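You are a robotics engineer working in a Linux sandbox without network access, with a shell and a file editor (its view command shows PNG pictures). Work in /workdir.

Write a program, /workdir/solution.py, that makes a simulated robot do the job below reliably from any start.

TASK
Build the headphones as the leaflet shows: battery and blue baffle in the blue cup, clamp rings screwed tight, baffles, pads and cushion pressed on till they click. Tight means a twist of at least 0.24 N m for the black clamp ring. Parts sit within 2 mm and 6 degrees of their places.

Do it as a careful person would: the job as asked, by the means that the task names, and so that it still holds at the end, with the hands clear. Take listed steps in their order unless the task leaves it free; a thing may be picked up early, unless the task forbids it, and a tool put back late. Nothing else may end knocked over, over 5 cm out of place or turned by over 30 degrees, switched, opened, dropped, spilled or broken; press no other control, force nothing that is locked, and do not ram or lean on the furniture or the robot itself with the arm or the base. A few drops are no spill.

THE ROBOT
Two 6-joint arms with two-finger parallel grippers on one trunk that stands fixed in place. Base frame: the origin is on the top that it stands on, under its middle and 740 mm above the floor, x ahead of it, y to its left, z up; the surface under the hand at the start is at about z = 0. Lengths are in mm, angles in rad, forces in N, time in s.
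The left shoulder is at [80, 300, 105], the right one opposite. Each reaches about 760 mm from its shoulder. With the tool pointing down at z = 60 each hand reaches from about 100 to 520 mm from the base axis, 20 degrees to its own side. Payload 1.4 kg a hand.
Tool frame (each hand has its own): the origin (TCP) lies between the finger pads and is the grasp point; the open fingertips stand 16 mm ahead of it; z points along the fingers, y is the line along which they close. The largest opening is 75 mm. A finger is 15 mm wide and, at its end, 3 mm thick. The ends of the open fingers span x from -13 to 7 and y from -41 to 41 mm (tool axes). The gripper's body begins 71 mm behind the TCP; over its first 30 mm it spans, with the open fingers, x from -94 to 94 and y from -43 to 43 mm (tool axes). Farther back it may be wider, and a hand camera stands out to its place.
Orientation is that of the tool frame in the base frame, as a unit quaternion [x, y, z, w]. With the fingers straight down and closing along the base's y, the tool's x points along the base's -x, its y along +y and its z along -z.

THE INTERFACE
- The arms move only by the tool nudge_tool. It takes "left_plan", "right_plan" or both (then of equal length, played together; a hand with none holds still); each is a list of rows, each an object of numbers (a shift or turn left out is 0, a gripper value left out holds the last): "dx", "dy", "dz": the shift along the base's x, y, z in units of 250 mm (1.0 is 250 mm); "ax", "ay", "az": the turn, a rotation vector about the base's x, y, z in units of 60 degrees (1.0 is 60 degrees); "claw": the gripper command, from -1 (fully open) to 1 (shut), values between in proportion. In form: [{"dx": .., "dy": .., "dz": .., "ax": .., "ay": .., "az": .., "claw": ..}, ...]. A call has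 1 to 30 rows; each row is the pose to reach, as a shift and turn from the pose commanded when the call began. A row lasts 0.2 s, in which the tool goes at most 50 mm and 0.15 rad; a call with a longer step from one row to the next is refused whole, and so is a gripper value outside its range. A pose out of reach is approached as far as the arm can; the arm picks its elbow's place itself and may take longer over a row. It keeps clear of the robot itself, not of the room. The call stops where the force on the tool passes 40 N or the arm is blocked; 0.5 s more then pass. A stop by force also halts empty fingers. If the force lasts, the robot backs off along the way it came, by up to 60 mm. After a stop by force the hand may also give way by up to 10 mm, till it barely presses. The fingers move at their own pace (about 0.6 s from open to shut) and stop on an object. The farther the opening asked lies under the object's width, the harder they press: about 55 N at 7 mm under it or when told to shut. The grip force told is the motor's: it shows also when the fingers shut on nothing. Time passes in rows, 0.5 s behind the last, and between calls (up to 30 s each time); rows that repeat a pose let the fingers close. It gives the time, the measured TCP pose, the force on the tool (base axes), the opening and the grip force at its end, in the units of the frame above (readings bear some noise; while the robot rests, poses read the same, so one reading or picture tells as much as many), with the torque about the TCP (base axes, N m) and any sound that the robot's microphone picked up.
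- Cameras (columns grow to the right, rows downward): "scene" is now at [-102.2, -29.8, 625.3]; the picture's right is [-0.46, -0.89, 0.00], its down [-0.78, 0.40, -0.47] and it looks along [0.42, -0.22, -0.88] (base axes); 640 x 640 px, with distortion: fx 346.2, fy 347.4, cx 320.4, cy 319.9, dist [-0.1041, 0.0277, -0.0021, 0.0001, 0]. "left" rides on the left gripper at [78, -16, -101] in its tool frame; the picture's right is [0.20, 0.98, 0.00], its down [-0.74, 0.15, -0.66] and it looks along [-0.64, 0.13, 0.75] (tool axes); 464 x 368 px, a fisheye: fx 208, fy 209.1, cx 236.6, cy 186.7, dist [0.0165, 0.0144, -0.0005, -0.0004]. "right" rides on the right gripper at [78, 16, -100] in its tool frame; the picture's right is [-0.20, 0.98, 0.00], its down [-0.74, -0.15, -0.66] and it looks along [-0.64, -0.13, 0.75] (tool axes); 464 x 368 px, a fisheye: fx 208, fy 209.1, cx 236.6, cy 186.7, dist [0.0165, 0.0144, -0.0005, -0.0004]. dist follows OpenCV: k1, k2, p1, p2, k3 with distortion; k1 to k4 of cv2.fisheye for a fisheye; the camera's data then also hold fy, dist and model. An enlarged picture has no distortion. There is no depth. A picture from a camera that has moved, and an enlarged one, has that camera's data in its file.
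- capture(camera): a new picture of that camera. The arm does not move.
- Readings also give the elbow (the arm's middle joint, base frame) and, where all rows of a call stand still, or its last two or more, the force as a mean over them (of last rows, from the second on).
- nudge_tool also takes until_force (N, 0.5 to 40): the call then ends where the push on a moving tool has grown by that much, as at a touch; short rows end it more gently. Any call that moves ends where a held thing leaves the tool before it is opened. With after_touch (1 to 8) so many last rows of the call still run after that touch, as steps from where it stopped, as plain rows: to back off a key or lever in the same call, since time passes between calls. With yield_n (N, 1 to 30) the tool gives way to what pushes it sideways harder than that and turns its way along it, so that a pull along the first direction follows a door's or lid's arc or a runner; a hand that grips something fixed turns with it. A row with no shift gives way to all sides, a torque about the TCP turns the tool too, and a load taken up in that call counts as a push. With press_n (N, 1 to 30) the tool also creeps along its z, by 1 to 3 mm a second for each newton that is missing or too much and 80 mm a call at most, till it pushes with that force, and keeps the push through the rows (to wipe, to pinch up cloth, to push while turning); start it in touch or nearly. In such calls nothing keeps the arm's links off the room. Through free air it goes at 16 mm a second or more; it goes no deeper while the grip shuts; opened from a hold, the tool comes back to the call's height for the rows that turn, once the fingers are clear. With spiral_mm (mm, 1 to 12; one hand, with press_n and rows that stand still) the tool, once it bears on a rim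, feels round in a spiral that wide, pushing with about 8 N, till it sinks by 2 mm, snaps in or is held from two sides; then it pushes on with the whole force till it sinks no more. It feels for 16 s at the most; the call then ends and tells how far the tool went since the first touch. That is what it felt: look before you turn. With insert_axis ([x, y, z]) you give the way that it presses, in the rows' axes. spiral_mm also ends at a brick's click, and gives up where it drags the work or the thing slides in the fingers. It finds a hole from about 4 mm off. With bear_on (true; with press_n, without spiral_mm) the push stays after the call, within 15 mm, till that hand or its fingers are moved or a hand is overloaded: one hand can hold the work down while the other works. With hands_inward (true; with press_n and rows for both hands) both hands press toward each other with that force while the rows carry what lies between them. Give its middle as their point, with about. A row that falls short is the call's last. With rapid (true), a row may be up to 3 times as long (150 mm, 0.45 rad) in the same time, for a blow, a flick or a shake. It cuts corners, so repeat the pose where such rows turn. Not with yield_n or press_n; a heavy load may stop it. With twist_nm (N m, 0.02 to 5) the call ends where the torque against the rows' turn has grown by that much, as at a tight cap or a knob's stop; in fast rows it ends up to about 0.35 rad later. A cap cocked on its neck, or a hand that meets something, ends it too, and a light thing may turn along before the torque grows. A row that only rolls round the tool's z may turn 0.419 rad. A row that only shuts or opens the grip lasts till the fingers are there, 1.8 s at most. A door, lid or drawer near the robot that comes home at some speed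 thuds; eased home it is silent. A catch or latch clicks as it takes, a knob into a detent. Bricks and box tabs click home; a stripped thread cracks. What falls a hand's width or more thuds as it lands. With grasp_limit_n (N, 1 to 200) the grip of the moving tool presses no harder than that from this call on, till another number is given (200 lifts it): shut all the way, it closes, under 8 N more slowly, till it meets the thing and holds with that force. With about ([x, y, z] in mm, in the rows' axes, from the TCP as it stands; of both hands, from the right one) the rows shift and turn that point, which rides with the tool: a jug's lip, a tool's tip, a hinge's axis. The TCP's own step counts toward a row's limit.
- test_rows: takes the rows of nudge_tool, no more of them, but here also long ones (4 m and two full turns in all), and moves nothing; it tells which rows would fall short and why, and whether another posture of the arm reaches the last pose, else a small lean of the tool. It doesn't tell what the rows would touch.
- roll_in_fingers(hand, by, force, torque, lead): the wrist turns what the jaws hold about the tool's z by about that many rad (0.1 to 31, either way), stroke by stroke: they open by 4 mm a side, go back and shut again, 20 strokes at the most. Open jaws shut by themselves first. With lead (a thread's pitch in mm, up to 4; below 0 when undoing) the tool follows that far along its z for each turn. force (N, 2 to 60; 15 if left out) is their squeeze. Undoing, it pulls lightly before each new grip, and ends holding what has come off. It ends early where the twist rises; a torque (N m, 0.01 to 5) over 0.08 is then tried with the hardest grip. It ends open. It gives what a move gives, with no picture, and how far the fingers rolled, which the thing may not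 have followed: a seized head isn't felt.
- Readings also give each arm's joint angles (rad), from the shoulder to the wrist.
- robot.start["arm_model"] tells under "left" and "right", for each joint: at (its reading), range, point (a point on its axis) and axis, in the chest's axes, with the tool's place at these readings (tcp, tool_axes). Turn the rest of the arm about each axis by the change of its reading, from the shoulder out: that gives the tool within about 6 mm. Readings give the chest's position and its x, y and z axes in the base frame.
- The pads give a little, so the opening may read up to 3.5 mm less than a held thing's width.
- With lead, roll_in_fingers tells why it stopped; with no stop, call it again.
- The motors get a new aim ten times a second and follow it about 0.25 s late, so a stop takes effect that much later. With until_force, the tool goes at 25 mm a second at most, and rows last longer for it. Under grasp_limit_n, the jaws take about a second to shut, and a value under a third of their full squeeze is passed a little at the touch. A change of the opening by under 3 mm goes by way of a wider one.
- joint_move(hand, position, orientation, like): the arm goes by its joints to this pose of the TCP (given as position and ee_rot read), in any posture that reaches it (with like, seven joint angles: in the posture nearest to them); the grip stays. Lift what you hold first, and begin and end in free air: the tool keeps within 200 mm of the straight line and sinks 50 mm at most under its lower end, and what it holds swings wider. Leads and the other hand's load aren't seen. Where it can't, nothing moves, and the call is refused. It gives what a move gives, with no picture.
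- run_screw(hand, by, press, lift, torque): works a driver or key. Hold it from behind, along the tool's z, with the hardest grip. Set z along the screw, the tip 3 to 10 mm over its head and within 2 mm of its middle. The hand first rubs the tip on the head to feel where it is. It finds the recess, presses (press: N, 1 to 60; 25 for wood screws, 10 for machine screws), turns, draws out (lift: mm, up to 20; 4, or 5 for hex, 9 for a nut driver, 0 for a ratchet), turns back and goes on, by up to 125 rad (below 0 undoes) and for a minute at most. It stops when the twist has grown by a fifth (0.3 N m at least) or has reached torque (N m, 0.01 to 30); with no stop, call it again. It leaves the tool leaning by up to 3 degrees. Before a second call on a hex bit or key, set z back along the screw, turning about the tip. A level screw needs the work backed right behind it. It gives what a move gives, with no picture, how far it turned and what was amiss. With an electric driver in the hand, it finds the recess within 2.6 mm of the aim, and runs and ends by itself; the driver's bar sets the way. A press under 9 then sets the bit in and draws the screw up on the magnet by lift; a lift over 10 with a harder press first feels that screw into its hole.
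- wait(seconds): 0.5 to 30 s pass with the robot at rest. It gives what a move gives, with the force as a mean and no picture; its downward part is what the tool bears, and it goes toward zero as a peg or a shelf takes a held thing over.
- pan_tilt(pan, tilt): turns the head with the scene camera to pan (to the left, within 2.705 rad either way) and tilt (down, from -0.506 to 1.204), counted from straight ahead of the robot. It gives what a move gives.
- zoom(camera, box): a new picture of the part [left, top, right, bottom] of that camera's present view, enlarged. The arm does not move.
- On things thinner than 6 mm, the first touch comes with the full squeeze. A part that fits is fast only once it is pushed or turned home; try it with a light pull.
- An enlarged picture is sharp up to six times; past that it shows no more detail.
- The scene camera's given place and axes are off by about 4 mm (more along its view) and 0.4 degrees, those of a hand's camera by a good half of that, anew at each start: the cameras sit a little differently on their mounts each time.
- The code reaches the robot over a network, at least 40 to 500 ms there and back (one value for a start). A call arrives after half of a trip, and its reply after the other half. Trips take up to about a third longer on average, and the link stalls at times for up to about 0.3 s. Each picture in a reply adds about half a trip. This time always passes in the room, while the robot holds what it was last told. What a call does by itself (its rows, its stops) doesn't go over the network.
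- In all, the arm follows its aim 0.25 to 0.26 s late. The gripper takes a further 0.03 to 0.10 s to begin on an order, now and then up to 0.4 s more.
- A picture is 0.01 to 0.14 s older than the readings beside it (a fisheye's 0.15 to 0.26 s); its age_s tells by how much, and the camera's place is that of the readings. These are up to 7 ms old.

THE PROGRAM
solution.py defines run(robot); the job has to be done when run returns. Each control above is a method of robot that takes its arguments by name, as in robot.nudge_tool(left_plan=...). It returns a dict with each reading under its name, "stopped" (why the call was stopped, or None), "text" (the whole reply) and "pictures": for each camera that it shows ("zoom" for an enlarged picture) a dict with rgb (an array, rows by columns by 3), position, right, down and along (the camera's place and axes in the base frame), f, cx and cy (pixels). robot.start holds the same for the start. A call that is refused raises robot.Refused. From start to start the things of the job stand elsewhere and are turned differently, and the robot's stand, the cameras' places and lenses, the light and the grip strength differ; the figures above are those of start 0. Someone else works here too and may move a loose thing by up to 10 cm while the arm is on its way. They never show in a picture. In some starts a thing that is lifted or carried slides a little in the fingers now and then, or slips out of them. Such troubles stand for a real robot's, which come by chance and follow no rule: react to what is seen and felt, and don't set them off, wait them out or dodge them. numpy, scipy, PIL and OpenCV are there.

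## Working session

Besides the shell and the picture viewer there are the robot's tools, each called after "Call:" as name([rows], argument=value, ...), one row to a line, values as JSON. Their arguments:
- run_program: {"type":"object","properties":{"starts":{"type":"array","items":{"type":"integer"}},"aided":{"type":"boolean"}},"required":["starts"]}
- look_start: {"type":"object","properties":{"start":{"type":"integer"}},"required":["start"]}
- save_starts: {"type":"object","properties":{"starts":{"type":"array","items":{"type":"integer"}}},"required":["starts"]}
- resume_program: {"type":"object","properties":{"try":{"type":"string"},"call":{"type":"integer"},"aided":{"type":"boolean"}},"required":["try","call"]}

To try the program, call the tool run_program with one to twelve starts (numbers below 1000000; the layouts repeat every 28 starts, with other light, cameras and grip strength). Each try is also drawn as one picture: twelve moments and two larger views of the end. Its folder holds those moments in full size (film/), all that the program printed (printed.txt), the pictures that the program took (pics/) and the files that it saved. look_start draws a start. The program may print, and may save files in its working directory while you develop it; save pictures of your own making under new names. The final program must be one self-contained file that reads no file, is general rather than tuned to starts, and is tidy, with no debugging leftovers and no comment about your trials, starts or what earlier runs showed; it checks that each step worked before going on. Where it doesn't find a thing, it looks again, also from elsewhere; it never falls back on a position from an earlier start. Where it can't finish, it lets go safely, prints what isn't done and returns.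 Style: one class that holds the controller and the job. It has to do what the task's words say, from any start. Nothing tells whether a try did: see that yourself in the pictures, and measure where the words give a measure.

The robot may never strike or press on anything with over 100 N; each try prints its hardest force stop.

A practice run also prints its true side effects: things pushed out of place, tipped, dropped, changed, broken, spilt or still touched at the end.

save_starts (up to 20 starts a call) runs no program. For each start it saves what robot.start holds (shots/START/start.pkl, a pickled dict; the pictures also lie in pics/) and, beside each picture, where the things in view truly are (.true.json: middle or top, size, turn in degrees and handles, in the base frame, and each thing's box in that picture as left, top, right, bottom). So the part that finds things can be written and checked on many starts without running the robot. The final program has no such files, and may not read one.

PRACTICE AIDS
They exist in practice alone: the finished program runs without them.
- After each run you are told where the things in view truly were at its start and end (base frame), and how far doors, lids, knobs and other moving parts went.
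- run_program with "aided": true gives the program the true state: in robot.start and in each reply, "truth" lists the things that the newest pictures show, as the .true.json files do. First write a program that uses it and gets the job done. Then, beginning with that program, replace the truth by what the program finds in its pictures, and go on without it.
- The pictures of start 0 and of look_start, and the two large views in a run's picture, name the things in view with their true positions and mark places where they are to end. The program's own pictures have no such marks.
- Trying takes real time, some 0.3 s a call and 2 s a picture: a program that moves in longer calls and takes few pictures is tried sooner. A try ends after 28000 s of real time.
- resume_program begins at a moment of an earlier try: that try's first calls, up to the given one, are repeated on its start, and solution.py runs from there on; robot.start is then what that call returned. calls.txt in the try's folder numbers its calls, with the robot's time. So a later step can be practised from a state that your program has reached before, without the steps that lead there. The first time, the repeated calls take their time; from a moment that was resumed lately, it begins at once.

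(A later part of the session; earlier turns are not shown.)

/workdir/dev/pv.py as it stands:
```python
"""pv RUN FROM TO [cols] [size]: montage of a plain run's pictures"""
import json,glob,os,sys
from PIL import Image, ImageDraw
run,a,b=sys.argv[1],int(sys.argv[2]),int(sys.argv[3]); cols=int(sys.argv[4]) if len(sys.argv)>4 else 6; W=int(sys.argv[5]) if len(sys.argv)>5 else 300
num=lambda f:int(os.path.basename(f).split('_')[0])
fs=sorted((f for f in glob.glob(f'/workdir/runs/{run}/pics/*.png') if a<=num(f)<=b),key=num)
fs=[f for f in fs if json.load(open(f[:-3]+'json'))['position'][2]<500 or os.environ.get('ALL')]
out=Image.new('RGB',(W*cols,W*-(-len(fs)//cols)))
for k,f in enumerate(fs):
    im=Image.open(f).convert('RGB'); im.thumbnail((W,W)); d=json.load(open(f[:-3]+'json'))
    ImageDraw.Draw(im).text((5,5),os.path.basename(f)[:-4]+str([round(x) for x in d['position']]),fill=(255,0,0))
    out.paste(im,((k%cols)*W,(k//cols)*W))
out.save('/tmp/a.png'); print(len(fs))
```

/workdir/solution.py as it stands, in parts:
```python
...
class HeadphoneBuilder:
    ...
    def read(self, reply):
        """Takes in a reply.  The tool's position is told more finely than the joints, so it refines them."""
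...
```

View /tmp/a.png

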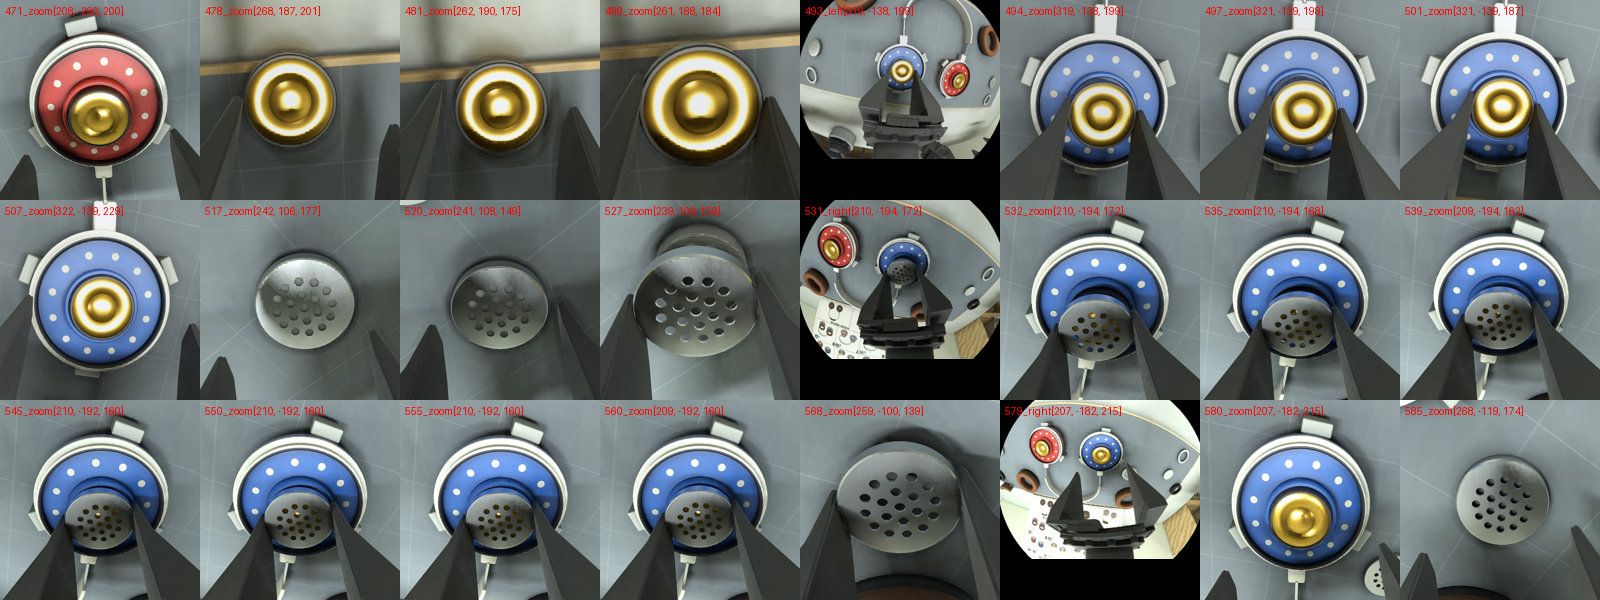

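```bash
cd /workdir && grep -n -i "open(\|pickle\|truth\|imwrite\|\.save\|sleep\|debug\|TODO\|trial\|run 0\|start [0-9]\|layout" solution.py; echo ---; grep -n "^class \|^import \|^from \|print(" solution.py; echo ---; sed -n 1,32p solution.py; python3 - <<'E'
import ast,re
src=open('/workdir/solution.py').read(); t=ast.parse(src)
names=[n.name for n in ast.walk(t) if isinstance(n,ast.FunctionDef)]+[x.id for n in t.body if isinstance(n,ast.Assign) for g in n.targets for x in ast.walk(g) if isinstance(x,ast.Name)]
print('unused:',[n for n in names if len(re.findall(r'\b%s\b'%n,src))<2])
E
```

```text
525:        trials = np.array([carry(mean @ pose(y[:3], y[3:]), rows[ok, :3]) for y in [x, *(x + nudges)]])
526:        misses = dot(project(view, trials) - found[ok], normal[ok])
1477:        for todo, names, merit in (unseen, list(KINDS), 0), (np.ones(len(points), bool), [wanted], PLAIN):
1478:            todo &= (points[:, 0] > -20) & (points[:, 0] < 620) & (abs(points[:, 1] - self.board[1, 3]) < 450)
1479:            while todo.sum() > 150 and any(self.missing(name, merit) > 0 for name in names):
1480:                few = points[todo][::todo.sum() // 300 + 1]
1483:                todo &= gap > 50
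1489:                    todo[gap < 220] &= ~self.search(self.look(arm), points[gap < 220]) | (gap[gap < 220] > 170)
---
6:from itertools import product
7:from types import SimpleNamespace as Record
9:import cv2
10:import numpy as np
11:from numpy import pi
12:from numpy.linalg import inv, norm
13:from scipy.spatial.transform import Rotation
699:class HeadphoneBuilder:
1766:                print(f'Trying anew, as {setback}.')
1793:            print(f'{name} ({place}): {finding}')
1800:            print('The headphones are built.')
1802:            print(f'Gave up, as {setback}.  Not done:', ', '.join(f'{name} ({place})' for name, place in self.steps))
1808:            print(f'The hands are not drawn back, as {setback}.')
---
"""Builds the headphones of the leaflet with two arms, guided by the head camera and the hand cameras.

Every part is described by a few solids.  Fitting their outlines to a picture gives its pose.  The fixed cups
calibrate the arms, so all motion is planned in true poses.  Lengths are in mm, angles in rad.
"""
from itertools import product
from types import SimpleNamespace as Record

import cv2
import numpy as np
from numpy import pi
from numpy.linalg import inv, norm
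from scipy.spatial.transform import Rotation


# ---------------------------------------------------------------- poses

def pose(shift=(0, 0, 0), turn=(0, 0, 0)):
    """4x4 pose from a shift and a rotation vector."""
    T = np.eye(4)
    T[:3, :3] = cv2.Rodrigues(np.array(turn, float))[0]
    T[:3, 3] = shift
    return T


def axes_pose(origin, axes):
    """4x4 pose from an origin and three nearly orthogonal axes."""
    u, _, v = np.linalg.svd(np.array(axes, float).T)
    T = pose(origin)
    T[:3, :3] = u @ v
    return T

unused: ['run', '__init__']
```

Call:
run_program(starts=[232,234,235,236,238,273,240,225,229,233,239,246])

```text
start 232: the program ran to its end; ended at 1289 s after 783 calls; force stops 0; side effects: none; picture: runs/052_start232/film.png
truly, at the start (base frame, mm): pouch battery middle [228.0, 115.0, 17.0], turned -86.0 degrees; radio module middle [456.0, -254.0, 17.0], turned 54.0 degrees; felt disc middle [421.0, 356.0, 16.0], turned -112.0 degrees; gold driver middle [334.0, 344.0, 20.0], turned 81.0 degrees; steel grille middle [308.0, 253.0, 19.0], turned -90.0 degrees; felt disc middle [369.0, -449.0, 11.0], turned -161.0 degrees; gold driver middle [170.0, -159.0, 8.0], turned -12.0 degrees; steel grille middle [308.0, -323.0, 19.0], turned -90.0 degrees; blue baffle middle [105.0, 118.0, 6.0], turned -100.0 degrees; black clamp ring middle [440.0, 124.0, 20.0], turned -76.0 degrees; brown ear pad middle [482.0, 242.0, 27.0], turned -4.0 degrees; red baffle middle [318.0, -223.0, 18.0], turned -90.0 degrees; black clamp ring middle [280.0, -397.0, 20.0], turned -39.0 degrees; brown ear pad middle [568.0, -365.0, 15.0], turned -134.0 degrees; headband cushion middle [474.0, -353.0, 28.0], turned -90.0 degrees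; headphone frame middle [358.0, -35.0, 28.0], turned -90.0 degrees
truly, at the end (base frame, mm): gold driver middle [288.0, 29.0, 43.0], turned -12.0 degrees; steel grille middle [288.0, 29.0, 49.0], turned -132.0 degrees; gold driver middle [288.0, -102.0, 43.0], turned -42.0 degrees; steel grille middle [288.0, -103.0, 49.0], turned -90.0 degrees; blue baffle middle [288.0, 30.0, 40.0], turned -136.0 degrees; black clamp ring middle [288.0, 30.0, 47.0], turned -97.0 degrees; brown ear pad middle [288.0, 30.0, 53.0], turned -4.0 degrees; red baffle middle [288.0, -102.0, 40.0], turned -98.0 degrees; black clamp ring middle [288.0, -102.0, 47.0], turned -48.0 degrees; brown ear pad middle [288.0, -102.0, 53.0], turned -47.0 degrees; headband cushion middle [462.0, -37.0, 28.0], turned -90.0 degrees; headphone frame middle [358.0, -37.0, 28.0], turned -90.0 degrees; grey work board middle [350.0, -35.0, 16.0], turned -90.0 degrees
battery (blue): seated, 0.3 mm aside and 0 degrees askew
module (red): seated, 0.3 mm aside and 0 degrees askew
felt (red): seated, 1.0 mm aside and 0 degrees askew
felt (blue): seated, 0.7 mm aside and 0 degrees askew
blue baffle (blue): clicked in
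red baffle (red): clicked in
driver (red): seated, 0.4 mm aside and 0 degrees askew
driver (blue): seated, 0.5 mm aside and 0 degrees askew
grille (blue): seated, 0.8 mm aside and 0 degrees askew
grille (red): seated, 0.9 mm aside and 0 degrees askew
ring (red): seated, 0.0 mm aside and 0 degrees askew
screw (red): tight, meets 0.35 N m
ring (blue): seated, 0.0 mm aside and 0 degrees askew
screw (blue): tight, meets 0.35 N m
pad (blue): clicked in
pad (red): clicked in
cushion (band): clicked in
The headphones are built.

start 234: the program ran to its end; ended at 2332 s after 1393 calls; force stops 0; side effects: none; picture: runs/052_start234/film.png
truly, at the start (base frame, mm): pouch battery middle [228.0, 315.0, 17.0], turned -86.0 degrees; radio module middle [205.0, 7.0, 17.0], turned 149.0 degrees; felt disc middle [252.0, 513.0, 16.0], turned -95.0 degrees; gold driver middle [156.0, 493.0, 8.0], turned -28.0 degrees; steel grille middle [308.0, 453.0, 19.0], turned -90.0 degrees; felt disc middle [248.0, -240.0, 14.0], turned -160.0 degrees; gold driver middle [312.0, -44.0, 20.0], turned -116.0 degrees; steel grille middle [308.0, -123.0, 19.0], turned -90.0 degrees; blue baffle middle [101.0, 111.0, 6.0], turned 98.0 degrees; black clamp ring middle [424.0, 489.0, 20.0], turned 57.0 degrees; brown ear pad middle [431.0, 374.0, 27.0], turned 81.0 degrees; red baffle middle [381.0, -249.0, 14.0], turned -95.0 degrees; black clamp ring middle [168.0, -157.0, 14.0], turned 112.0 degrees; brown ear pad middle [438.0, -109.0, 27.0], turned -144.0 degrees; headband cushion middle [489.0, -251.0, 16.0], turned -180.0 degrees; headphone frame middle [358.0, 165.0, 28.0], turned -90.0 degrees
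truly, at the end (base frame, mm): steel grille middle [296.0, 356.0, 52.0], turned 129.0 degrees; gold driver middle [200.0, 267.0, 52.0], turned -128.0 degrees; steel grille middle [200.0, 267.0, 59.0], turned 171.0 degrees; black clamp ring middle [297.0, 356.0, 50.0], turned -170.0 degrees; brown ear pad middle [297.0, 356.0, 55.0], turned -25.0 degrees; red baffle middle [200.0, 266.0, 49.0], turned -129.0 degrees; black clamp ring middle [200.0, 267.0, 56.0], turned 151.0 degrees; brown ear pad middle [278.0, -30.0, 27.0], turned -138.0 degrees; headband cushion middle [489.0, -251.0, 16.0], turned -180.0 degrees; headphone frame middle [296.0, 258.0, 37.0], turned -137.0 degrees
battery (blue): seated, 0.4 mm aside and 0 degrees askew
module (red): seated, 1.0 mm aside and 2 degrees askew
felt (red): seated, 0.2 mm aside and 0 degrees askew
felt (blue): seated, 0.7 mm aside and 0 degrees askew
blue baffle (blue): clicked in
red baffle (red): clicked in
driver (red): seated, 0.3 mm aside and 0 degrees askew
driver (blue): seated, 0.1 mm aside and 0 degrees askew
grille (blue): seated, 0.5 mm aside and 0 degrees askew
grille (red): seated, 1.1 mm aside and 0 degrees askew
ring (red): seated, 0.0 mm aside and 0 degrees askew
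screw (red): tight, meets 0.35 N m
ring (blue): seated, 0.0 mm aside and 0 degrees askew
screw (blue): tight, meets 0.35 N m
Trying anew, as the place of the pad is not to be made out.
Trying anew, as the place of the pad is not to be made out.
Trying anew, as the place of the pad is not to be made out.
pad (blue): clicked in
Trying anew, as the place of the pad is not to be made out.
Trying anew, as the place of the pad is not to be made out.
Trying anew, as the place of the pad is not to be made out.
Trying anew, as the place of the pad is not to be made out.
Trying anew, as the place of the pad is not to be made out.
Trying anew, as the place of the pad is not to be made out.
Trying anew, as the place of the pad is not to be made out.
Trying anew, as the place of the pad is not to be made out.
Trying anew, as the place of the pad is not to be made out.
Trying anew, as the place of the pad is not to be made out.
Trying anew, as the place of the pad is not to be made out.
Gave up, as the place of the pad is not to be made out.  Not done: pad (red), cushion (band)

start 235: the program ran to its end; ended at 1475 s after 869 calls; force stops 0; side effects: none; picture: runs/052_start235/film.png
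truly, at the start (base frame, mm): pouch battery middle [228.0, -85.0, 17.0], turned -86.0 degrees; radio module middle [422.0, -529.0, 17.0], turned -116.0 degrees; felt disc middle [181.0, -322.0, 12.0], turned -71.0 degrees; gold driver middle [132.0, -171.0, 8.0], turned -10.0 degrees; steel grille middle [308.0, 53.0, 19.0], turned -90.0 degrees; felt disc middle [232.0, -461.0, 16.0], turned -90.0 degrees; gold driver middle [228.0, -607.0, 20.0], turned 5.0 degrees; steel grille middle [308.0, -523.0, 19.0], turned -90.0 degrees; blue baffle middle [264.0, 160.0, 18.0], turned -9.0 degrees; black clamp ring middle [182.0, 48.0, 17.0], turned -93.0 degrees; brown ear pad middle [457.0, -31.0, 27.0], turned 5.0 degrees; red baffle middle [345.0, -429.0, 18.0], turned -154.0 degrees; black clamp ring middle [149.0, -532.0, 8.0], turned 41.0 degrees; brown ear pad middle [365.0, -648.0, 24.0], turned -1.0 degrees; headband cushion middle [540.0, -599.0, 17.0], turned 9.0 degrees; headphone frame middle [358.0, -235.0, 28.0], turned -90.0 degrees
truly, at the end (base frame, mm): radio module middle [286.0, -299.0, 20.0], turned -91.0 degrees; felt disc middle [288.0, -168.0, 28.0], turned -70.0 degrees; gold driver middle [288.0, -167.0, 43.0], turned -45.0 degrees; steel grille middle [288.0, -168.0, 49.0], turned -67.0 degrees; felt disc middle [286.0, -300.0, 28.0], turned -31.0 degrees; gold driver middle [286.0, -299.0, 43.0], turned 35.0 degrees; steel grille middle [286.0, -300.0, 49.0], turned -77.0 degrees; blue baffle middle [288.0, -167.0, 40.0], turned -131.0 degrees; black clamp ring middle [288.0, -167.0, 47.0], turned 129.0 degrees; brown ear pad middle [288.0, -167.0, 53.0], turned 92.0 degrees; red baffle middle [286.0, -299.0, 40.0], turned -151.0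 degrees; black clamp ring middle [286.0, -299.0, 47.0], turned 45.0 degrees; brown ear pad middle [286.0, -299.0, 53.0], turned -3.0 degrees; headband cushion middle [461.0, -236.0, 28.0], turned -91.0 degrees; headphone frame middle [357.0, -234.0, 28.0], turned -91.0 degrees; grey work board middle [350.0, -235.0, 16.0], turned -90.0 degrees
battery (blue): seated, 0.2 mm aside and 1 degrees askew
module (red): seated, 0.3 mm aside and 0 degrees askew
felt (red): seated, 0.3 mm aside and 0 degrees askew
felt (blue): seated, 0.3 mm aside and 0 degrees askew
blue baffle (blue): clicked in
red baffle (red): clicked in
driver (red): seated, 0.2 mm aside and 0 degrees askew
driver (blue): seated, 0.4 mm aside and 0 degrees askew
grille (blue): seated, 0.2 mm aside and 0 degrees askew
grille (red): seated, 1.1 mm aside and 0 degrees askew
ring (red): seated, 0.0 mm aside and 0 degrees askew
screw (red): tight, meets 0.35 N m
ring (blue): seated, 0.1 mm aside and 0 degrees askew
screw (blue): tight, meets 0.35 N m
pad (blue): clicked in
pad (red): clicked in
cushion (band): clicked in
The headphones are built.

start 236: the program ran to its end; ended at 1570 s after 857 calls; force stops 0; side effects: none; picture: runs/052_start236/film.png
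truly, at the start (base frame, mm): pouch battery middle [228.0, 215.0, 17.0], turned -86.0 degrees; radio module middle [406.0, -126.0, 17.0], turned 91.0 degrees; felt disc middle [191.0, 68.0, 16.0], turned 160.0 degrees; gold driver middle [173.0, 179.0, 10.0], turned -79.0 degrees; steel grille middle [308.0, 353.0, 19.0], turned -90.0 degrees; felt disc middle [235.0, -341.0, 13.0], turned -72.0 degrees; gold driver middle [484.0, -194.0, 20.0], turned -121.0 degrees; steel grille middle [308.0, -223.0, 19.0], turned -90.0 degrees; blue baffle middle [273.0, 470.0, 16.0], turned -53.0 degrees; black clamp ring middle [439.0, 402.0, 20.0], turned 85.0 degrees; brown ear pad middle [434.0, 255.0, 27.0], turned -90.0 degrees; red baffle middle [388.0, -328.0, 18.0], turned 74.0 degrees; black clamp ring middle [318.0, -103.0, 20.0], turned -86.0 degrees; brown ear pad middle [135.0, -133.0, 15.0], turned -60.0 degrees; headband cushion middle [553.0, -212.0, 16.0], turned 98.0 degrees; headphone frame middle [358.0, 65.0, 28.0], turned -90.0 degrees
truly, at the end (base frame, mm): steel grille middle [286.0, 129.0, 49.0], turned 122.0 degrees; gold driver middle [288.0, -2.0, 43.0], turned -75.0 degrees; steel grille middle [288.0, -3.0, 49.0], turned -130.0 degrees; black clamp ring middle [286.0, 130.0, 47.0], turned -104.0 degrees; brown ear pad middle [286.0, 130.0, 53.0], turned -90.0 degrees; black clamp ring middle [288.0, -2.0, 47.0], turned -119.0 degrees; brown ear pad middle [288.0, -2.0, 53.0], turned -150.0 degrees; headband cushion middle [461.0, 65.0, 28.0], turned -89.0 degrees; headphone frame middle [357.0, 64.0, 28.0], turned -89.0 degrees
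battery (blue): seated, 0.2 mm aside and 0 degrees askew
module (red): seated, 0.5 mm aside and 0 degrees askew
felt (red): seated, 0.6 mm aside and 0 degrees askew
felt (blue): seated, 0.2 mm aside and 0 degrees askew
blue baffle (blue): clicked in
red baffle (red): clicked in
driver (red): seated, 0.3 mm aside and 0 degrees askew
driver (blue): seated, 0.4 mm aside and 1 degrees askew
grille (blue): seated, 0.6 mm aside and 0 degrees askew
grille (red): seated, 1.1 mm aside and 0 degrees askew
ring (red): seated, 0.5 mm aside and 0 degrees askew
screw (red): tight, meets 0.35 N m
ring (blue): seated, 0.2 mm aside and 0 degrees askew
screw (blue): tight, meets 0.35 N m
pad (blue): clicked in
pad (red): clicked in
cushion (band): clicked in
The headphones are built.

start 238: the program ran to its end; ended at 1473 s after 879 calls; force stops 0; side effects: none; picture: runs/052_start238/film.png
truly, at the start (base frame, mm): pouch battery middle [228.0, 215.0, 17.0], turned -86.0 degrees; radio module middle [188.0, -102.0, 16.0], turned -36.0 degrees; gold driver middle [412.0, 457.0, 20.0], turned -13.0 degrees; steel grille middle [308.0, 353.0, 19.0], turned -90.0 degrees; felt disc middle [210.0, -337.0, 15.0], turned 13.0 degrees; gold driver middle [152.0, 56.0, 8.0], turned 76.0 degrees; steel grille middle [308.0, -223.0, 19.0], turned -90.0 degrees; blue baffle middle [95.0, 161.0, 6.0], turned -179.0 degrees; black clamp ring middle [450.0, 369.0, 20.0], turned -21.0 degrees; brown ear pad middle [407.0, 263.0, 27.0], turned 17.0 degrees; red baffle middle [318.0, -123.0, 18.0], turned -90.0 degrees; black clamp ring middle [320.0, -287.0, 20.0], turned 175.0 degrees; brown ear pad middle [571.0, -273.0, 15.0], turned -39.0 degrees; headband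 cushion middle [375.0, -352.0, 21.0], turned 124.0 degrees; headphone frame middle [358.0, 65.0, 28.0], turned -90.0 degrees; grey work board middle [350.0, 65.0, 16.0], turned -90.0 degrees
truly, at the end (base frame, mm): gold driver middle [287.0, 129.0, 43.0], turned -48.0 degrees; steel grille middle [287.0, 129.0, 49.0], turned -141.0 degrees; gold driver middle [289.0, -2.0, 43.0], turned -93.0 degrees; steel grille middle [288.0, -2.0, 49.0], turned 176.0 degrees; blue baffle middle [287.0, 129.0, 40.0], turned 135.0 degrees; black clamp ring middle [287.0, 129.0, 47.0], turned 110.0 degrees; brown ear pad middle [287.0, 129.0, 53.0], turned -13.0 degrees; red baffle middle [289.0, -3.0, 40.0], turned -176.0 degrees; black clamp ring middle [289.0, -3.0, 47.0], turned 117.0 degrees; brown ear pad middle [289.0, -3.0, 53.0], turned 25.0 degrees; headband cushion middle [462.0, 66.0, 28.0], turned -89.0 degrees; headphone frame middle [358.0, 64.0, 28.0], turned -89.0 degrees
battery (blue): seated, 0.1 mm aside and 0 degrees askew
module (red): seated, 0.5 mm aside and 0 degrees askew
felt (red): seated, 0.5 mm aside and 0 degrees askew
felt (blue): seated, 1.0 mm aside and 0 degrees askew
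blue baffle (blue): clicked in
red baffle (red): clicked in
driver (red): seated, 0.5 mm aside and 0 degrees askew
driver (blue): seated, 0.2 mm aside and 0 degrees askew
grille (blue): seated, 0.7 mm aside and 0 degrees askew
grille (red): seated, 1.0 mm aside and 0 degrees askew
ring (red): seated, 0.0 mm aside and 0 degrees askew
screw (red): tight, meets 0.35 N m
ring (blue): seated, 0.0 mm aside and 0 degrees askew
screw (blue): tight, meets 0.35 N m
pad (blue): clicked in
pad (red): clicked in
cushion (band): clicked in
The headphones are built.

start 273: the program ran to its end; ended at 1611 s after 975 calls; force stops 0; side effects: none; picture: runs/052_start273/film.png
truly, at the start (base frame, mm): pouch battery middle [228.0, 15.0, 17.0], turned -86.0 degrees; radio module middle [136.0, -364.0, 5.0], turned -129.0 degrees; felt disc middle [200.0, -49.0, 16.0], turned -65.0 degrees; gold driver middle [174.0, 66.0, 10.0], turned 75.0 degrees; steel grille middle [308.0, 153.0, 19.0], turned -90.0 degrees; felt disc middle [243.0, -485.0, 16.0], turned 119.0 degrees; gold driver middle [173.0, -518.0, 10.0], turned -67.0 degrees; steel grille middle [308.0, -423.0, 19.0], turned -90.0 degrees; blue baffle middle [90.0, -165.0, 6.0], turned 91.0 degrees; black clamp ring middle [199.0, 240.0, 20.0], turned -78.0 degrees; brown ear pad middle [408.0, 210.0, 27.0], turned 157.0 degrees; red baffle middle [318.0, -323.0, 18.0], turned -90.0 degrees; black clamp ring middle [560.0, -454.0, 8.0], turned -169.0 degrees; brown ear pad middle [438.0, -385.0, 27.0], turned 145.0 degrees; headband cushion middle [329.0, -554.0, 20.0], turned 96.0 degrees; headphone frame middle [358.0, -135.0, 28.0], turned -90.0 degrees
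truly, at the end (base frame, mm): gold driver middle [287.0, -69.0, 43.0], turned 53.0 degrees; steel grille middle [287.0, -69.0, 49.0], turned 142.0 degrees; gold driver middle [290.0, -202.0, 43.0], turned -28.0 degrees; steel grille middle [290.0, -202.0, 49.0], turned -79.0 degrees; blue baffle middle [287.0, -70.0, 40.0], turned 71.0 degrees; black clamp ring middle [287.0, -70.0, 47.0], turned -96.0 degrees; brown ear pad middle [287.0, -70.0, 53.0], turned 37.0 degrees; red baffle middle [290.0, -202.0, 40.0], turned -103.0 degrees; black clamp ring middle [290.0, -202.0, 47.0], turned -17.0 degrees; brown ear pad middle [290.0, -202.0, 53.0], turned -157.0 degrees; headband cushion middle [463.0, -131.0, 28.0], turned -89.0 degrees; headphone frame middle [359.0, -134.0, 28.0], turned -89.0 degrees; grey work board middle [350.0, -135.0, 16.0], turned -90.0 degrees
battery (blue): seated, 0.3 mm aside and 1 degrees askew
module (red): seated, 0.2 mm aside and 0 degrees askew
felt (red): seated, 0.9 mm aside and 0 degrees askew
felt (blue): seated, 0.2 mm aside and 0 degrees askew
Trying anew, as the blue baffle has slid in the fingers.
blue baffle (blue): clicked in
red baffle (red): clicked in
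driver (red): seated, 0.4 mm aside and 0 degrees askew
Trying anew, as the driver does not go into its place.
driver (blue): seated, 0.5 mm aside and 0 degrees askew
grille (blue): seated, 1.0 mm aside and 1 degrees askew
grille (red): seated, 0.7 mm aside and 0 degrees askew
ring (red): seated, 0.1 mm aside and 0 degrees askew
screw (red): tight, meets 0.35 N m
ring (blue): seated, 0.1 mm aside and 0 degrees askew
screw (blue): tight, meets 0.35 N m
pad (blue): clicked in
pad (red): clicked in
cushion (band): clicked in
The headphones are built.

start 240: the program ran to its end; ended at 1376 s after 845 calls; force stops 0; side effects: none; picture: runs/052_start240/film.png
truly, at the start (base frame, mm): pouch battery middle [228.0, 315.0, 17.0], turned -86.0 degrees; radio module middle [292.0, -232.0, 17.0], turned 46.0 degrees; felt disc middle [251.0, 560.0, 16.0], turned 90.0 degrees; steel grille middle [308.0, 453.0, 19.0], turned -90.0 degrees; felt disc middle [215.0, -207.0, 16.0], turned 74.0 degrees; gold driver middle [243.0, -32.0, 20.0], turned -127.0 degrees; steel grille middle [308.0, -123.0, 19.0], turned -90.0 degrees; blue baffle middle [147.0, 172.0, 6.0], turned 180.0 degrees; black clamp ring middle [498.0, 456.0, 20.0], turned -149.0 degrees; brown ear pad middle [368.0, 344.0, 27.0], turned 10.0 degrees; red baffle middle [138.0, -74.0, 6.0], turned -18.0 degrees; black clamp ring middle [357.0, -253.0, 15.0], turned -174.0 degrees; brown ear pad middle [434.0, -25.0, 27.0], turned -90.0 degrees; headband cushion middle [539.0, -225.0, 15.0], turned 93.0 degrees; headphone frame middle [358.0, 165.0, 28.0], turned -90.0 degrees; grey work board middle [350.0, 165.0, 16.0], turned -90.0 degrees
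truly, at the end (base frame, mm): gold driver middle [286.0, 230.0, 43.0], turned 72.0 degrees; steel grille middle [286.0, 231.0, 49.0], turned 165.0 degrees; gold driver middle [290.0, 98.0, 43.0], turned 155.0 degrees; steel grille middle [290.0, 99.0, 49.0], turned -164.0 degrees; black clamp ring middle [287.0, 230.0, 47.0], turned 81.0 degrees; brown ear pad middle [287.0, 230.0, 53.0], turned 11.0 degrees; black clamp ring middle [290.0, 98.0, 47.0], turned -152.0 degrees; brown ear pad middle [290.0, 98.0, 53.0], turned -57.0 degrees; headband cushion middle [462.0, 168.0, 28.0], turned -89.0 degrees; headphone frame middle [358.0, 166.0, 28.0], turned -89.0 degrees
battery (blue): seated, 0.3 mm aside and 0 degrees askew
module (red): seated, 0.4 mm aside and 1 degrees askew
felt (red): seated, 0.4 mm aside and 0 degrees askew
felt (blue): seated, 0.4 mm aside and 0 degrees askew
blue baffle (blue): clicked in
red baffle (red): clicked in
driver (red): seated, 0.3 mm aside and 0 degrees askew
driver (blue): seated, 0.3 mm aside and 0 degrees askew
grille (blue): seated, 0.1 mm aside and 0 degrees askew
grille (red): seated, 1.2 mm aside and 0 degrees askew
ring (red): seated, 0.1 mm aside and 0 degrees askew
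screw (red): tight, meets 0.35 N m
ring (blue): seated, 0.2 mm aside and 0 degrees askew
screw (blue): tight, meets 0.35 N m
pad (blue): clicked in
pad (red): clicked in
cushion (band): clicked in
The headphones are built.

start 225: the program ran to its end; ended at 1634 s after 863 calls; force stops 0; side effects: none; picture: runs/052_start225/film.png
truly, at the start (base frame, mm): pouch battery middle [178.0, 215.0, 17.0], turned -86.0 degrees; radio module middle [154.0, -13.0, 17.0], turned 163.0 degrees; felt disc middle [126.0, 67.0, 11.0], turned 17.0 degrees; gold driver middle [162.0, 457.0, 20.0], turned 62.0 degrees; steel grille middle [258.0, 353.0, 19.0], turned -90.0 degrees; felt disc middle [352.0, -332.0, 16.0], turned -66.0 degrees; gold driver middle [261.0, -323.0, 20.0], turned 28.0 degrees; steel grille middle [258.0, -223.0, 19.0], turned -90.0 degrees; blue baffle middle [268.0, 253.0, 18.0], turned -90.0 degrees; black clamp ring middle [357.0, 455.0, 20.0], turned 118.0 degrees; brown ear pad middle [409.0, 319.0, 27.0], turned 91.0 degrees; red baffle middle [141.0, -127.0, 18.0], turned 145.0 degrees; black clamp ring middle [506.0, -283.0, 8.0], turned 28.0 degrees; brown ear pad middle [384.0, -125.0, 27.0], turned -90.0 degrees; headband cushion middle [392.0, -253.0, 28.0], turned 30.0 degrees; grey work board middle [300.0, 65.0, 16.0], turned -90.0 degrees
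truly, at the end (base frame, mm): gold driver middle [236.0, 130.0, 43.0], turned -113.0 degrees; steel grille middle [236.0, 130.0, 49.0], turned 155.0 degrees; gold driver middle [240.0, -2.0, 43.0], turned 49.0 degrees; steel grille middle [240.0, -2.0, 49.0], turned -81.0 degrees; black clamp ring middle [236.0, 130.0, 47.0], turned -21.0 degrees; brown ear pad middle [236.0, 130.0, 53.0], turned 33.0 degrees; black clamp ring middle [239.0, -2.0, 47.0], turned 89.0 degrees; brown ear pad middle [239.0, -2.0, 53.0], turned -27.0 degrees; headband cushion middle [412.0, 68.0, 28.0], turned -88.0 degrees; headphone frame middle [308.0, 66.0, 28.0], turned -89.0 degrees; grey work board middle [300.0, 65.0, 16.0], turned -90.0 degrees
battery (blue): seated, 0.5 mm aside and 1 degrees askew
module (red): seated, 0.5 mm aside and 0 degrees askew
felt (red): seated, 0.1 mm aside and 0 degrees askew
felt (blue): seated, 0.6 mm aside and 0 degrees askew
blue baffle (blue): clicked in
red baffle (red): clicked in
driver (red): seated, 0.2 mm aside and 0 degrees askew
driver (blue): seated, 0.4 mm aside and 0 degrees askew
grille (blue): seated, 0.8 mm aside and 0 degrees askew
grille (red): seated, 0.7 mm aside and 0 degrees askew
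ring (red): seated, 0.0 mm aside and 0 degrees askew
screw (red): tight, meets 0.35 N m
ring (blue): seated, 0.0 mm aside and 0 degrees askew
screw (blue): tight, meets 0.35 N m
pad (blue): clicked in
pad (red): clicked in
cushion (band): clicked in
The headphones are built.

start 229: the program ran to its end; ended at 1517 s after 838 calls; force stops 0; side effects: none; picture: runs/052_start229/film.png
truly, at the start (base frame, mm): radio module middle [257.0, -15.0, 17.0], turned 45.0 degrees; felt disc middle [29.0, 566.0, 4.0], turned 98.0 degrees; gold driver middle [129.0, 210.0, 13.0], turned 119.0 degrees; steel grille middle [258.0, 503.0, 19.0], turned -90.0 degrees; felt disc middle [276.0, -182.0, 16.0], turned -21.0 degrees; gold driver middle [369.0, -124.0, 20.0], turned -27.0 degrees; steel grille middle [258.0, -73.0, 19.0], turned -90.0 degrees; blue baffle middle [268.0, 403.0, 18.0], turned -90.0 degrees; black clamp ring middle [208.0, 608.0, 20.0], turned -124.0 degrees; brown ear pad middle [384.0, 405.0, 27.0], turned -90.0 degrees; red baffle middle [-11.0, 142.0, 6.0], turned 109.0 degrees; black clamp ring middle [498.0, -159.0, 8.0], turned -29.0 degrees; brown ear pad middle [384.0, 25.0, 27.0], turned -90.0 degrees; headband cushion middle [492.0, -94.0, 17.0], turned 149.0 degrees; grey work board middle [300.0, 215.0, 16.0], turned -90.0 degrees; headphone frame middle [308.0, 215.0, 28.0], turned -90.0 degrees
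truly, at the end (base frame, mm): gold driver middle [237.0, 280.0, 43.0], turned 9.0 degrees; steel grille middle [237.0, 280.0, 49.0], turned 177.0 degrees; gold driver middle [241.0, 148.0, 43.0], turned -19.0 degrees; steel grille middle [241.0, 148.0, 49.0], turned -14.0 degrees; black clamp ring middle [237.0, 280.0, 47.0], turned 101.0 degrees; brown ear pad middle [237.0, 280.0, 53.0], turned -57.0 degrees; black clamp ring middle [241.0, 148.0, 47.0], turned -67.0 degrees; brown ear pad middle [241.0, 148.0, 53.0], turned -176.0 degrees; headband cushion middle [413.0, 219.0, 28.0], turned -88.0 degrees; headphone frame middle [309.0, 216.0, 28.0], turned -88.0 degrees; grey work board middle [300.0, 215.0, 16.0], turned -90.0 degrees
battery (blue): seated, 0.7 mm aside and 1 degrees askew
module (red): seated, 0.9 mm aside and 1 degrees askew
felt (red): seated, 0.3 mm aside and 0 degrees askew
felt (blue): seated, 0.5 mm aside and 0 degrees askew
blue baffle (blue): clicked in
red baffle (red): clicked in
driver (red): seated, 0.3 mm aside and 0 degrees askew
driver (blue): seated, 0.3 mm aside and 0 degrees askew
grille (blue): seated, 0.6 mm aside and 0 degrees askew
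grille (red): seated, 0.3 mm aside and 0 degrees askew
ring (red): seated, 0.1 mm aside and 0 degrees askew
screw (red): tight, meets 0.35 N m
ring (blue): seated, 0.2 mm aside and 0 degrees askew
screw (blue): tight, meets 0.35 N m
pad (blue): clicked in
pad (red): clicked in
cushion (band): clicked in
The headphones are built.

start 233: the program ran to its end; ended at 1431 s after 816 calls; force stops 0; side effects: none; picture: runs/052_start233/film.png
truly, at the start (base frame, mm): pouch battery middle [228.0, 315.0, 17.0], turned -86.0 degrees; radio module middle [214.0, 142.0, 17.0], turned -92.0 degrees; felt disc middle [178.0, 214.0, 12.0], turned -78.0 degrees; gold driver middle [249.0, 522.0, 20.0], turned 23.0 degrees; steel grille middle [308.0, 453.0, 19.0], turned -90.0 degrees; felt disc middle [138.0, 12.0, 4.0], turned -168.0 degrees; gold driver middle [179.0, -138.0, 13.0], turned -166.0 degrees; steel grille middle [308.0, -123.0, 19.0], turned -90.0 degrees; blue baffle middle [63.0, 447.0, 6.0], turned -45.0 degrees; black clamp ring middle [335.0, 338.0, 20.0], turned 93.0 degrees; brown ear pad middle [419.0, 468.0, 27.0], turned -103.0 degrees; red baffle middle [318.0, -23.0, 18.0], turned -90.0 degrees; black clamp ring middle [400.0, -151.0, 20.0], turned -76.0 degrees; brown ear pad middle [434.0, -25.0, 27.0], turned -90.0 degrees; headband cushion middle [468.0, -212.0, 28.0], turned 88.0 degrees; headphone frame middle [358.0, 165.0, 28.0], turned -90.0 degrees
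truly, at the end (base frame, mm): steel grille middle [287.0, 232.0, 49.0], turned 176.0 degrees; gold driver middle [287.0, 100.0, 43.0], turned 155.0 degrees; steel grille middle [287.0, 100.0, 49.0], turned -94.0 degrees; black clamp ring middle [287.0, 232.0, 47.0], turned 19.0 degrees; brown ear pad middle [287.0, 232.0, 53.0], turned -105.0 degrees; black clamp ring middle [288.0, 100.0, 47.0], turned -102.0 degrees; brown ear pad middle [288.0, 100.0, 53.0], turned -1.0 degrees; headband cushion middle [461.0, 167.0, 28.0], turned -89.0 degrees; headphone frame middle [357.0, 167.0, 28.0], turned -90.0 degrees
battery (blue): seated, 0.6 mm aside and 0 degrees askew
module (red): seated, 0.3 mm aside and 0 degrees askew
felt (red): seated, 0.5 mm aside and 0 degrees askew
Trying anew, as the felt is not where it was.
felt (blue): seated, 0.4 mm aside and 0 degrees askew
blue baffle (blue): clicked in
red baffle (red): clicked in
driver (red): seated, 0.4 mm aside and 0 degrees askew
driver (blue): seated, 0.3 mm aside and 0 degrees askew
grille (blue): seated, 0.5 mm aside and 0 degrees askew
grille (red): seated, 0.9 mm aside and 0 degrees askew
ring (red): seated, 0.1 mm aside and 0 degrees askew
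screw (red): tight, meets 0.35 N m
ring (blue): seated, 0.1 mm aside and 0 degrees askew
screw (blue): tight, meets 0.35 N m
pad (blue): clicked in
pad (red): clicked in
cushion (band): clicked in
The headphones are built.

start 239: the program ran to its end; ended at 1311 s after 788 calls; force stops 0; side effects: none; picture: runs/052_start239/film.png
truly, at the start (base frame, mm): pouch battery middle [228.0, 115.0, 17.0], turned -86.0 degrees; radio module middle [344.0, -382.0, 17.0], turned 106.0 degrees; felt disc middle [217.0, 223.0, 16.0], turned -156.0 degrees; gold driver middle [459.0, 256.0, 20.0], turned 173.0 degrees; steel grille middle [308.0, 253.0, 19.0], turned -90.0 degrees; felt disc middle [157.0, -69.0, 4.0], turned -90.0 degrees; gold driver middle [260.0, -448.0, 12.0], turned 58.0 degrees; steel grille middle [308.0, -323.0, 19.0], turned -90.0 degrees; blue baffle middle [223.0, 359.0, 18.0], turned 3.0 degrees; black clamp ring middle [170.0, 60.0, 15.0], turned -179.0 degrees; brown ear pad middle [419.0, 352.0, 27.0], turned 103.0 degrees; red baffle middle [318.0, -223.0, 18.0], turned -90.0 degrees; black clamp ring middle [145.0, -195.0, 8.0], turned 156.0 degrees; brown ear pad middle [555.0, -325.0, 21.0], turned -110.0 degrees; headband cushion middle [495.0, -430.0, 28.0], turned -158.0 degrees; headphone frame middle [358.0, -35.0, 28.0], turned -90.0 degrees
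truly, at the end (base frame, mm): gold driver middle [286.0, 30.0, 43.0], turned 55.0 degrees; steel grille middle [286.0, 29.0, 49.0], turned -152.0 degrees; gold driver middle [287.0, -102.0, 43.0], turned -149.0 degrees; steel grille middle [287.0, -102.0, 49.0], turned -135.0 degrees; blue baffle middle [286.0, 30.0, 40.0], turned -158.0 degrees; black clamp ring middle [286.0, 30.0, 47.0], turned 110.0 degrees; brown ear pad middle [286.0, 30.0, 53.0], turned 75.0 degrees; red baffle middle [287.0, -102.0, 40.0], turned -129.0 degrees; black clamp ring middle [287.0, -102.0, 47.0], turned 85.0 degrees; brown ear pad middle [287.0, -102.0, 53.0], turned -47.0 degrees; headband cushion middle [461.0, -35.0, 28.0], turned -89.0 degrees; headphone frame middle [357.0, -36.0, 28.0], turned -90.0 degrees; grey work board middle [350.0, -35.0, 16.0], turned -90.0 degrees
battery (blue): seated, 0.3 mm aside and 0 degrees askew
module (red): seated, 0.9 mm aside and 1 degrees askew
felt (red): seated, 0.4 mm aside and 0 degrees askew
felt (blue): seated, 0.6 mm aside and 0 degrees askew
blue baffle (blue): clicked in
red baffle (red): clicked in
driver (red): seated, 0.3 mm aside and 0 degrees askew
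driver (blue): seated, 0.3 mm aside and 0 degrees askew
grille (blue): seated, 0.9 mm aside and 0 degrees askew
grille (red): seated, 1.0 mm aside and 0 degrees askew
ring (red): seated, 0.1 mm aside and 0 degrees askew
screw (red): tight, meets 0.35 N m
ring (blue): seated, 0.0 mm aside and 0 degrees askew
screw (blue): tight, meets 0.35 N m
pad (blue): clicked in
pad (red): clicked in
cushion (band): clicked in
The headphones are built.

start 246: the program ran to its end; ended at 1497 s after 823 calls; force stops 0; side effects: none; picture: runs/052_start246/film.png
truly, at the start (base frame, mm): pouch battery middle [228.0, 215.0, 17.0], turned -86.0 degrees; radio module middle [177.0, 201.0, 11.0], turned -80.0 degrees; felt disc middle [389.0, 431.0, 16.0], turned 74.0 degrees; gold driver middle [176.0, 382.0, 11.0], turned 135.0 degrees; steel grille middle [308.0, 353.0, 19.0], turned -90.0 degrees; felt disc middle [94.0, -51.0, 4.0], turned 176.0 degrees; gold driver middle [327.0, -141.0, 20.0], turned -38.0 degrees; steel grille middle [308.0, -223.0, 19.0], turned -90.0 degrees; blue baffle middle [156.0, 73.0, 12.0], turned 3.0 degrees; black clamp ring middle [292.0, 275.0, 20.0], turned -161.0 degrees; brown ear pad middle [414.0, 261.0, 27.0], turned -122.0 degrees; red baffle middle [255.0, -323.0, 18.0], turned -170.0 degrees; black clamp ring middle [486.0, -315.0, 20.0], turned 159.0 degrees; brown ear pad middle [451.0, -124.0, 27.0], turned 73.0 degrees; headband cushion middle [368.0, -326.0, 28.0], turned -40.0 degrees; headphone frame middle [358.0, 65.0, 28.0], turned -90.0 degrees
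truly, at the end (base frame, mm): gold driver middle [286.0, 130.0, 43.0], turned 103.0 degrees; steel grille middle [286.0, 130.0, 49.0], turned -168.0 degrees; gold driver middle [292.0, -2.0, 43.0], turned -37.0 degrees; steel grille middle [292.0, -2.0, 49.0], turned -40.0 degrees; black clamp ring middle [287.0, 130.0, 47.0], turned 111.0 degrees; brown ear pad middle [287.0, 130.0, 53.0], turned -121.0 degrees; black clamp ring middle [292.0, -2.0, 47.0], turned 110.0 degrees; brown ear pad middle [292.0, -2.0, 53.0], turned 93.0 degrees; headband cushion middle [463.0, 71.0, 28.0], turned -87.0 degrees; headphone frame middle [359.0, 67.0, 28.0], turned -88.0 degrees
battery (blue): seated, 0.6 mm aside and 0 degrees askew
module (red): seated, 0.6 mm aside and 0 degrees askew
felt (red): seated, 0.7 mm aside and 0 degrees askew
felt (blue): seated, 0.4 mm aside and 0 degrees askew
blue baffle (blue): clicked in
red baffle (red): clicked in
driver (red): seated, 0.2 mm aside and 0 degrees askew
driver (blue): seated, 0.3 mm aside and 0 degrees askew
grille (blue): seated, 0.9 mm aside and 0 degrees askew
grille (red): seated, 1.1 mm aside and 0 degrees askew
ring (red): seated, 0.1 mm aside and 0 degrees askew
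screw (red): tight, meets 0.35 N m
ring (blue): seated, 0.1 mm aside and 0 degrees askew
screw (blue): tight, meets 0.35 N m
pad (blue): clicked in
pad (red): clicked in
cushion (band): clicked in
The headphones are built.
```

```bash
cd /workdir; ls runs/052_start234/pics/*.png | sed 's/.*\///;s/.png//' | sort -n | awk -F_ '$1>640 && $1<900' | tr '\n' ' '; python3 dev/pv.py 052_start234 690 860 8 200
```

```text
650_zoom 653_zoom 660_zoom 664_left 665_zoom 669_zoom 673_zoom 679_zoom 684_left 685_zoom 700_zoom 709_zoom 720_zoom 731_zoom 740_zoom 749_zoom 761_left 762_zoom 767_zoom 770_zoom 775_zoom 779_left 780_zoom 783_zoom 787_zoom 793_zoom 798_left 799_zoom 810_zoom 820_zoom 830_zoom 839_zoom 849_zoom 859_zoom 871_left 872_zoom 877_zoom 880_zoom 887_zoom 892_left 893_zoom 896_zoom 24
```

View /tmp/a.png

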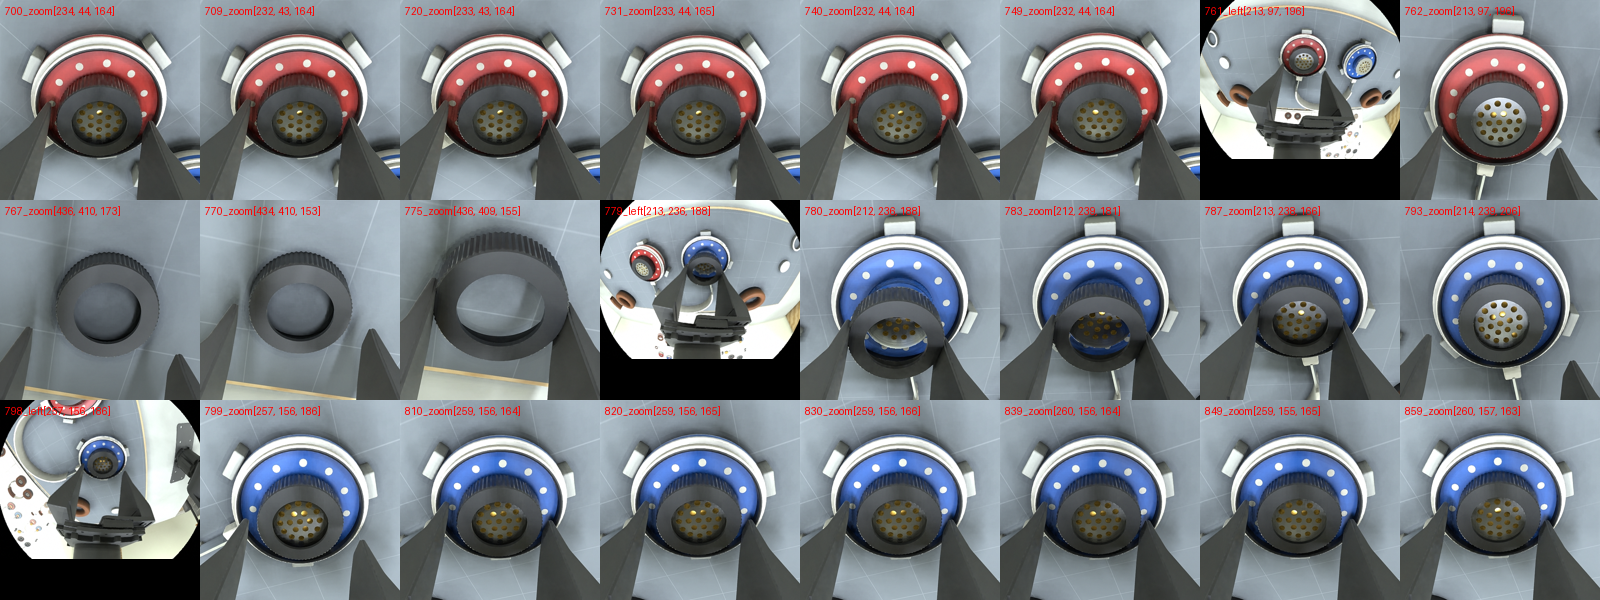

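```bash
cd /workdir && python3 dev/pv.py 052_start234 870 1010 8 200; ls runs/052_start234/pics/*.png | sed 's/.*\///;s/.png//' | sort -n | awk -F_ '$1>=870 && $1<1060' | tr '\n' ' '; echo; sed -n 825,900p runs/052_start234/calls.txt | awk '{printf "%s:%s:%s  ",$1,$2,substr($4,1,5)}'
```

```text
30
871_left 872_zoom 877_zoom 880_zoom 887_zoom 892_left 893_zoom 896_zoom 911_zoom 914_zoom 923_zoom 927_left 928_zoom 932_zoom 943_left 944_zoom 950_zoom 953_zoom 958_zoom 962_left 963_zoom 967_zoom 979_left 980_zoom 985_zoom 988_zoom 994_zoom 998_left 999_zoom 1003_zoom 1014_left 1015_zoom 1020_zoom 1023_zoom 1036_zoom 1039_zoom 1046_zoom 1050_right 1051_zoom 1055_zoom 
825:1438.3:nudge  826:1439.7:wait  827:1439.8:zoom  828:1442.0:nudge  829:1443.1:nudge  830:1444.2:nudge  831:1445.2:nudge  832:1446.9:nudge  833:1448.3:wait  834:1448.5:zoom  835:1448.8:test_  836:1452.6:nudge  837:1454.0:wait  838:1454.2:captu  839:1454.5:zoom  840:1456.3:nudge  841:1457.8:wait  842:1457.9:zoom  843:1465.0:nudge  844:1468.7:nudge  845:1470.0:nudge  846:1471.0:nudge  847:1472.1:nudge  848:1473.2:nudge  849:1474.2:nudge  850:1475.2:nudge  851:1477.5:nudge  852:1478.8:nudge  853:1480.3:nudge  854:1480.4:test_  855:1481.7:nudge  856:1483.1:wait  857:1483.3:zoom  858:1485.3:nudge  859:1486.8:wait  860:1486.9:zoom  861:1489.3:nudge  862:1490.4:nudge  863:1491.6:nudge  864:1492.9:nudge  865:1494.1:nudge  866:1495.4:nudge  867:1497.0:nudge  868:1498.5:wait  869:1498.6:zoom  870:1498.9:test_  871:1500.5:nudge  872:1502.0:wait  873:1502.1:captu  874:1504.3:zoom  875:1507.2:test_  876:1509.5:nudge  877:1510.9:wait  878:1511.0:zoom  879:1514.6:nudge  880:1515.9:nudge  881:1517.2:nudge  882:1518.2:nudge  883:1519.3:nudge  884:1521.5:nudge  885:1522.8:nudge  886:1523.1:test_  887:1525.7:nudge  888:1527.2:wait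  889:1527.3:captu  890:1531.5:zoom  891:1536.3:nudge  892:1536.4:test_  893:1539.9:nudge  894:1541.3:wait  895:1541.5:zoom  896:1543.8:nudge  897:1545.3:wait  898:1545.4:zoom  899:1548.6:nudge  900:1549.7:nudge  
```

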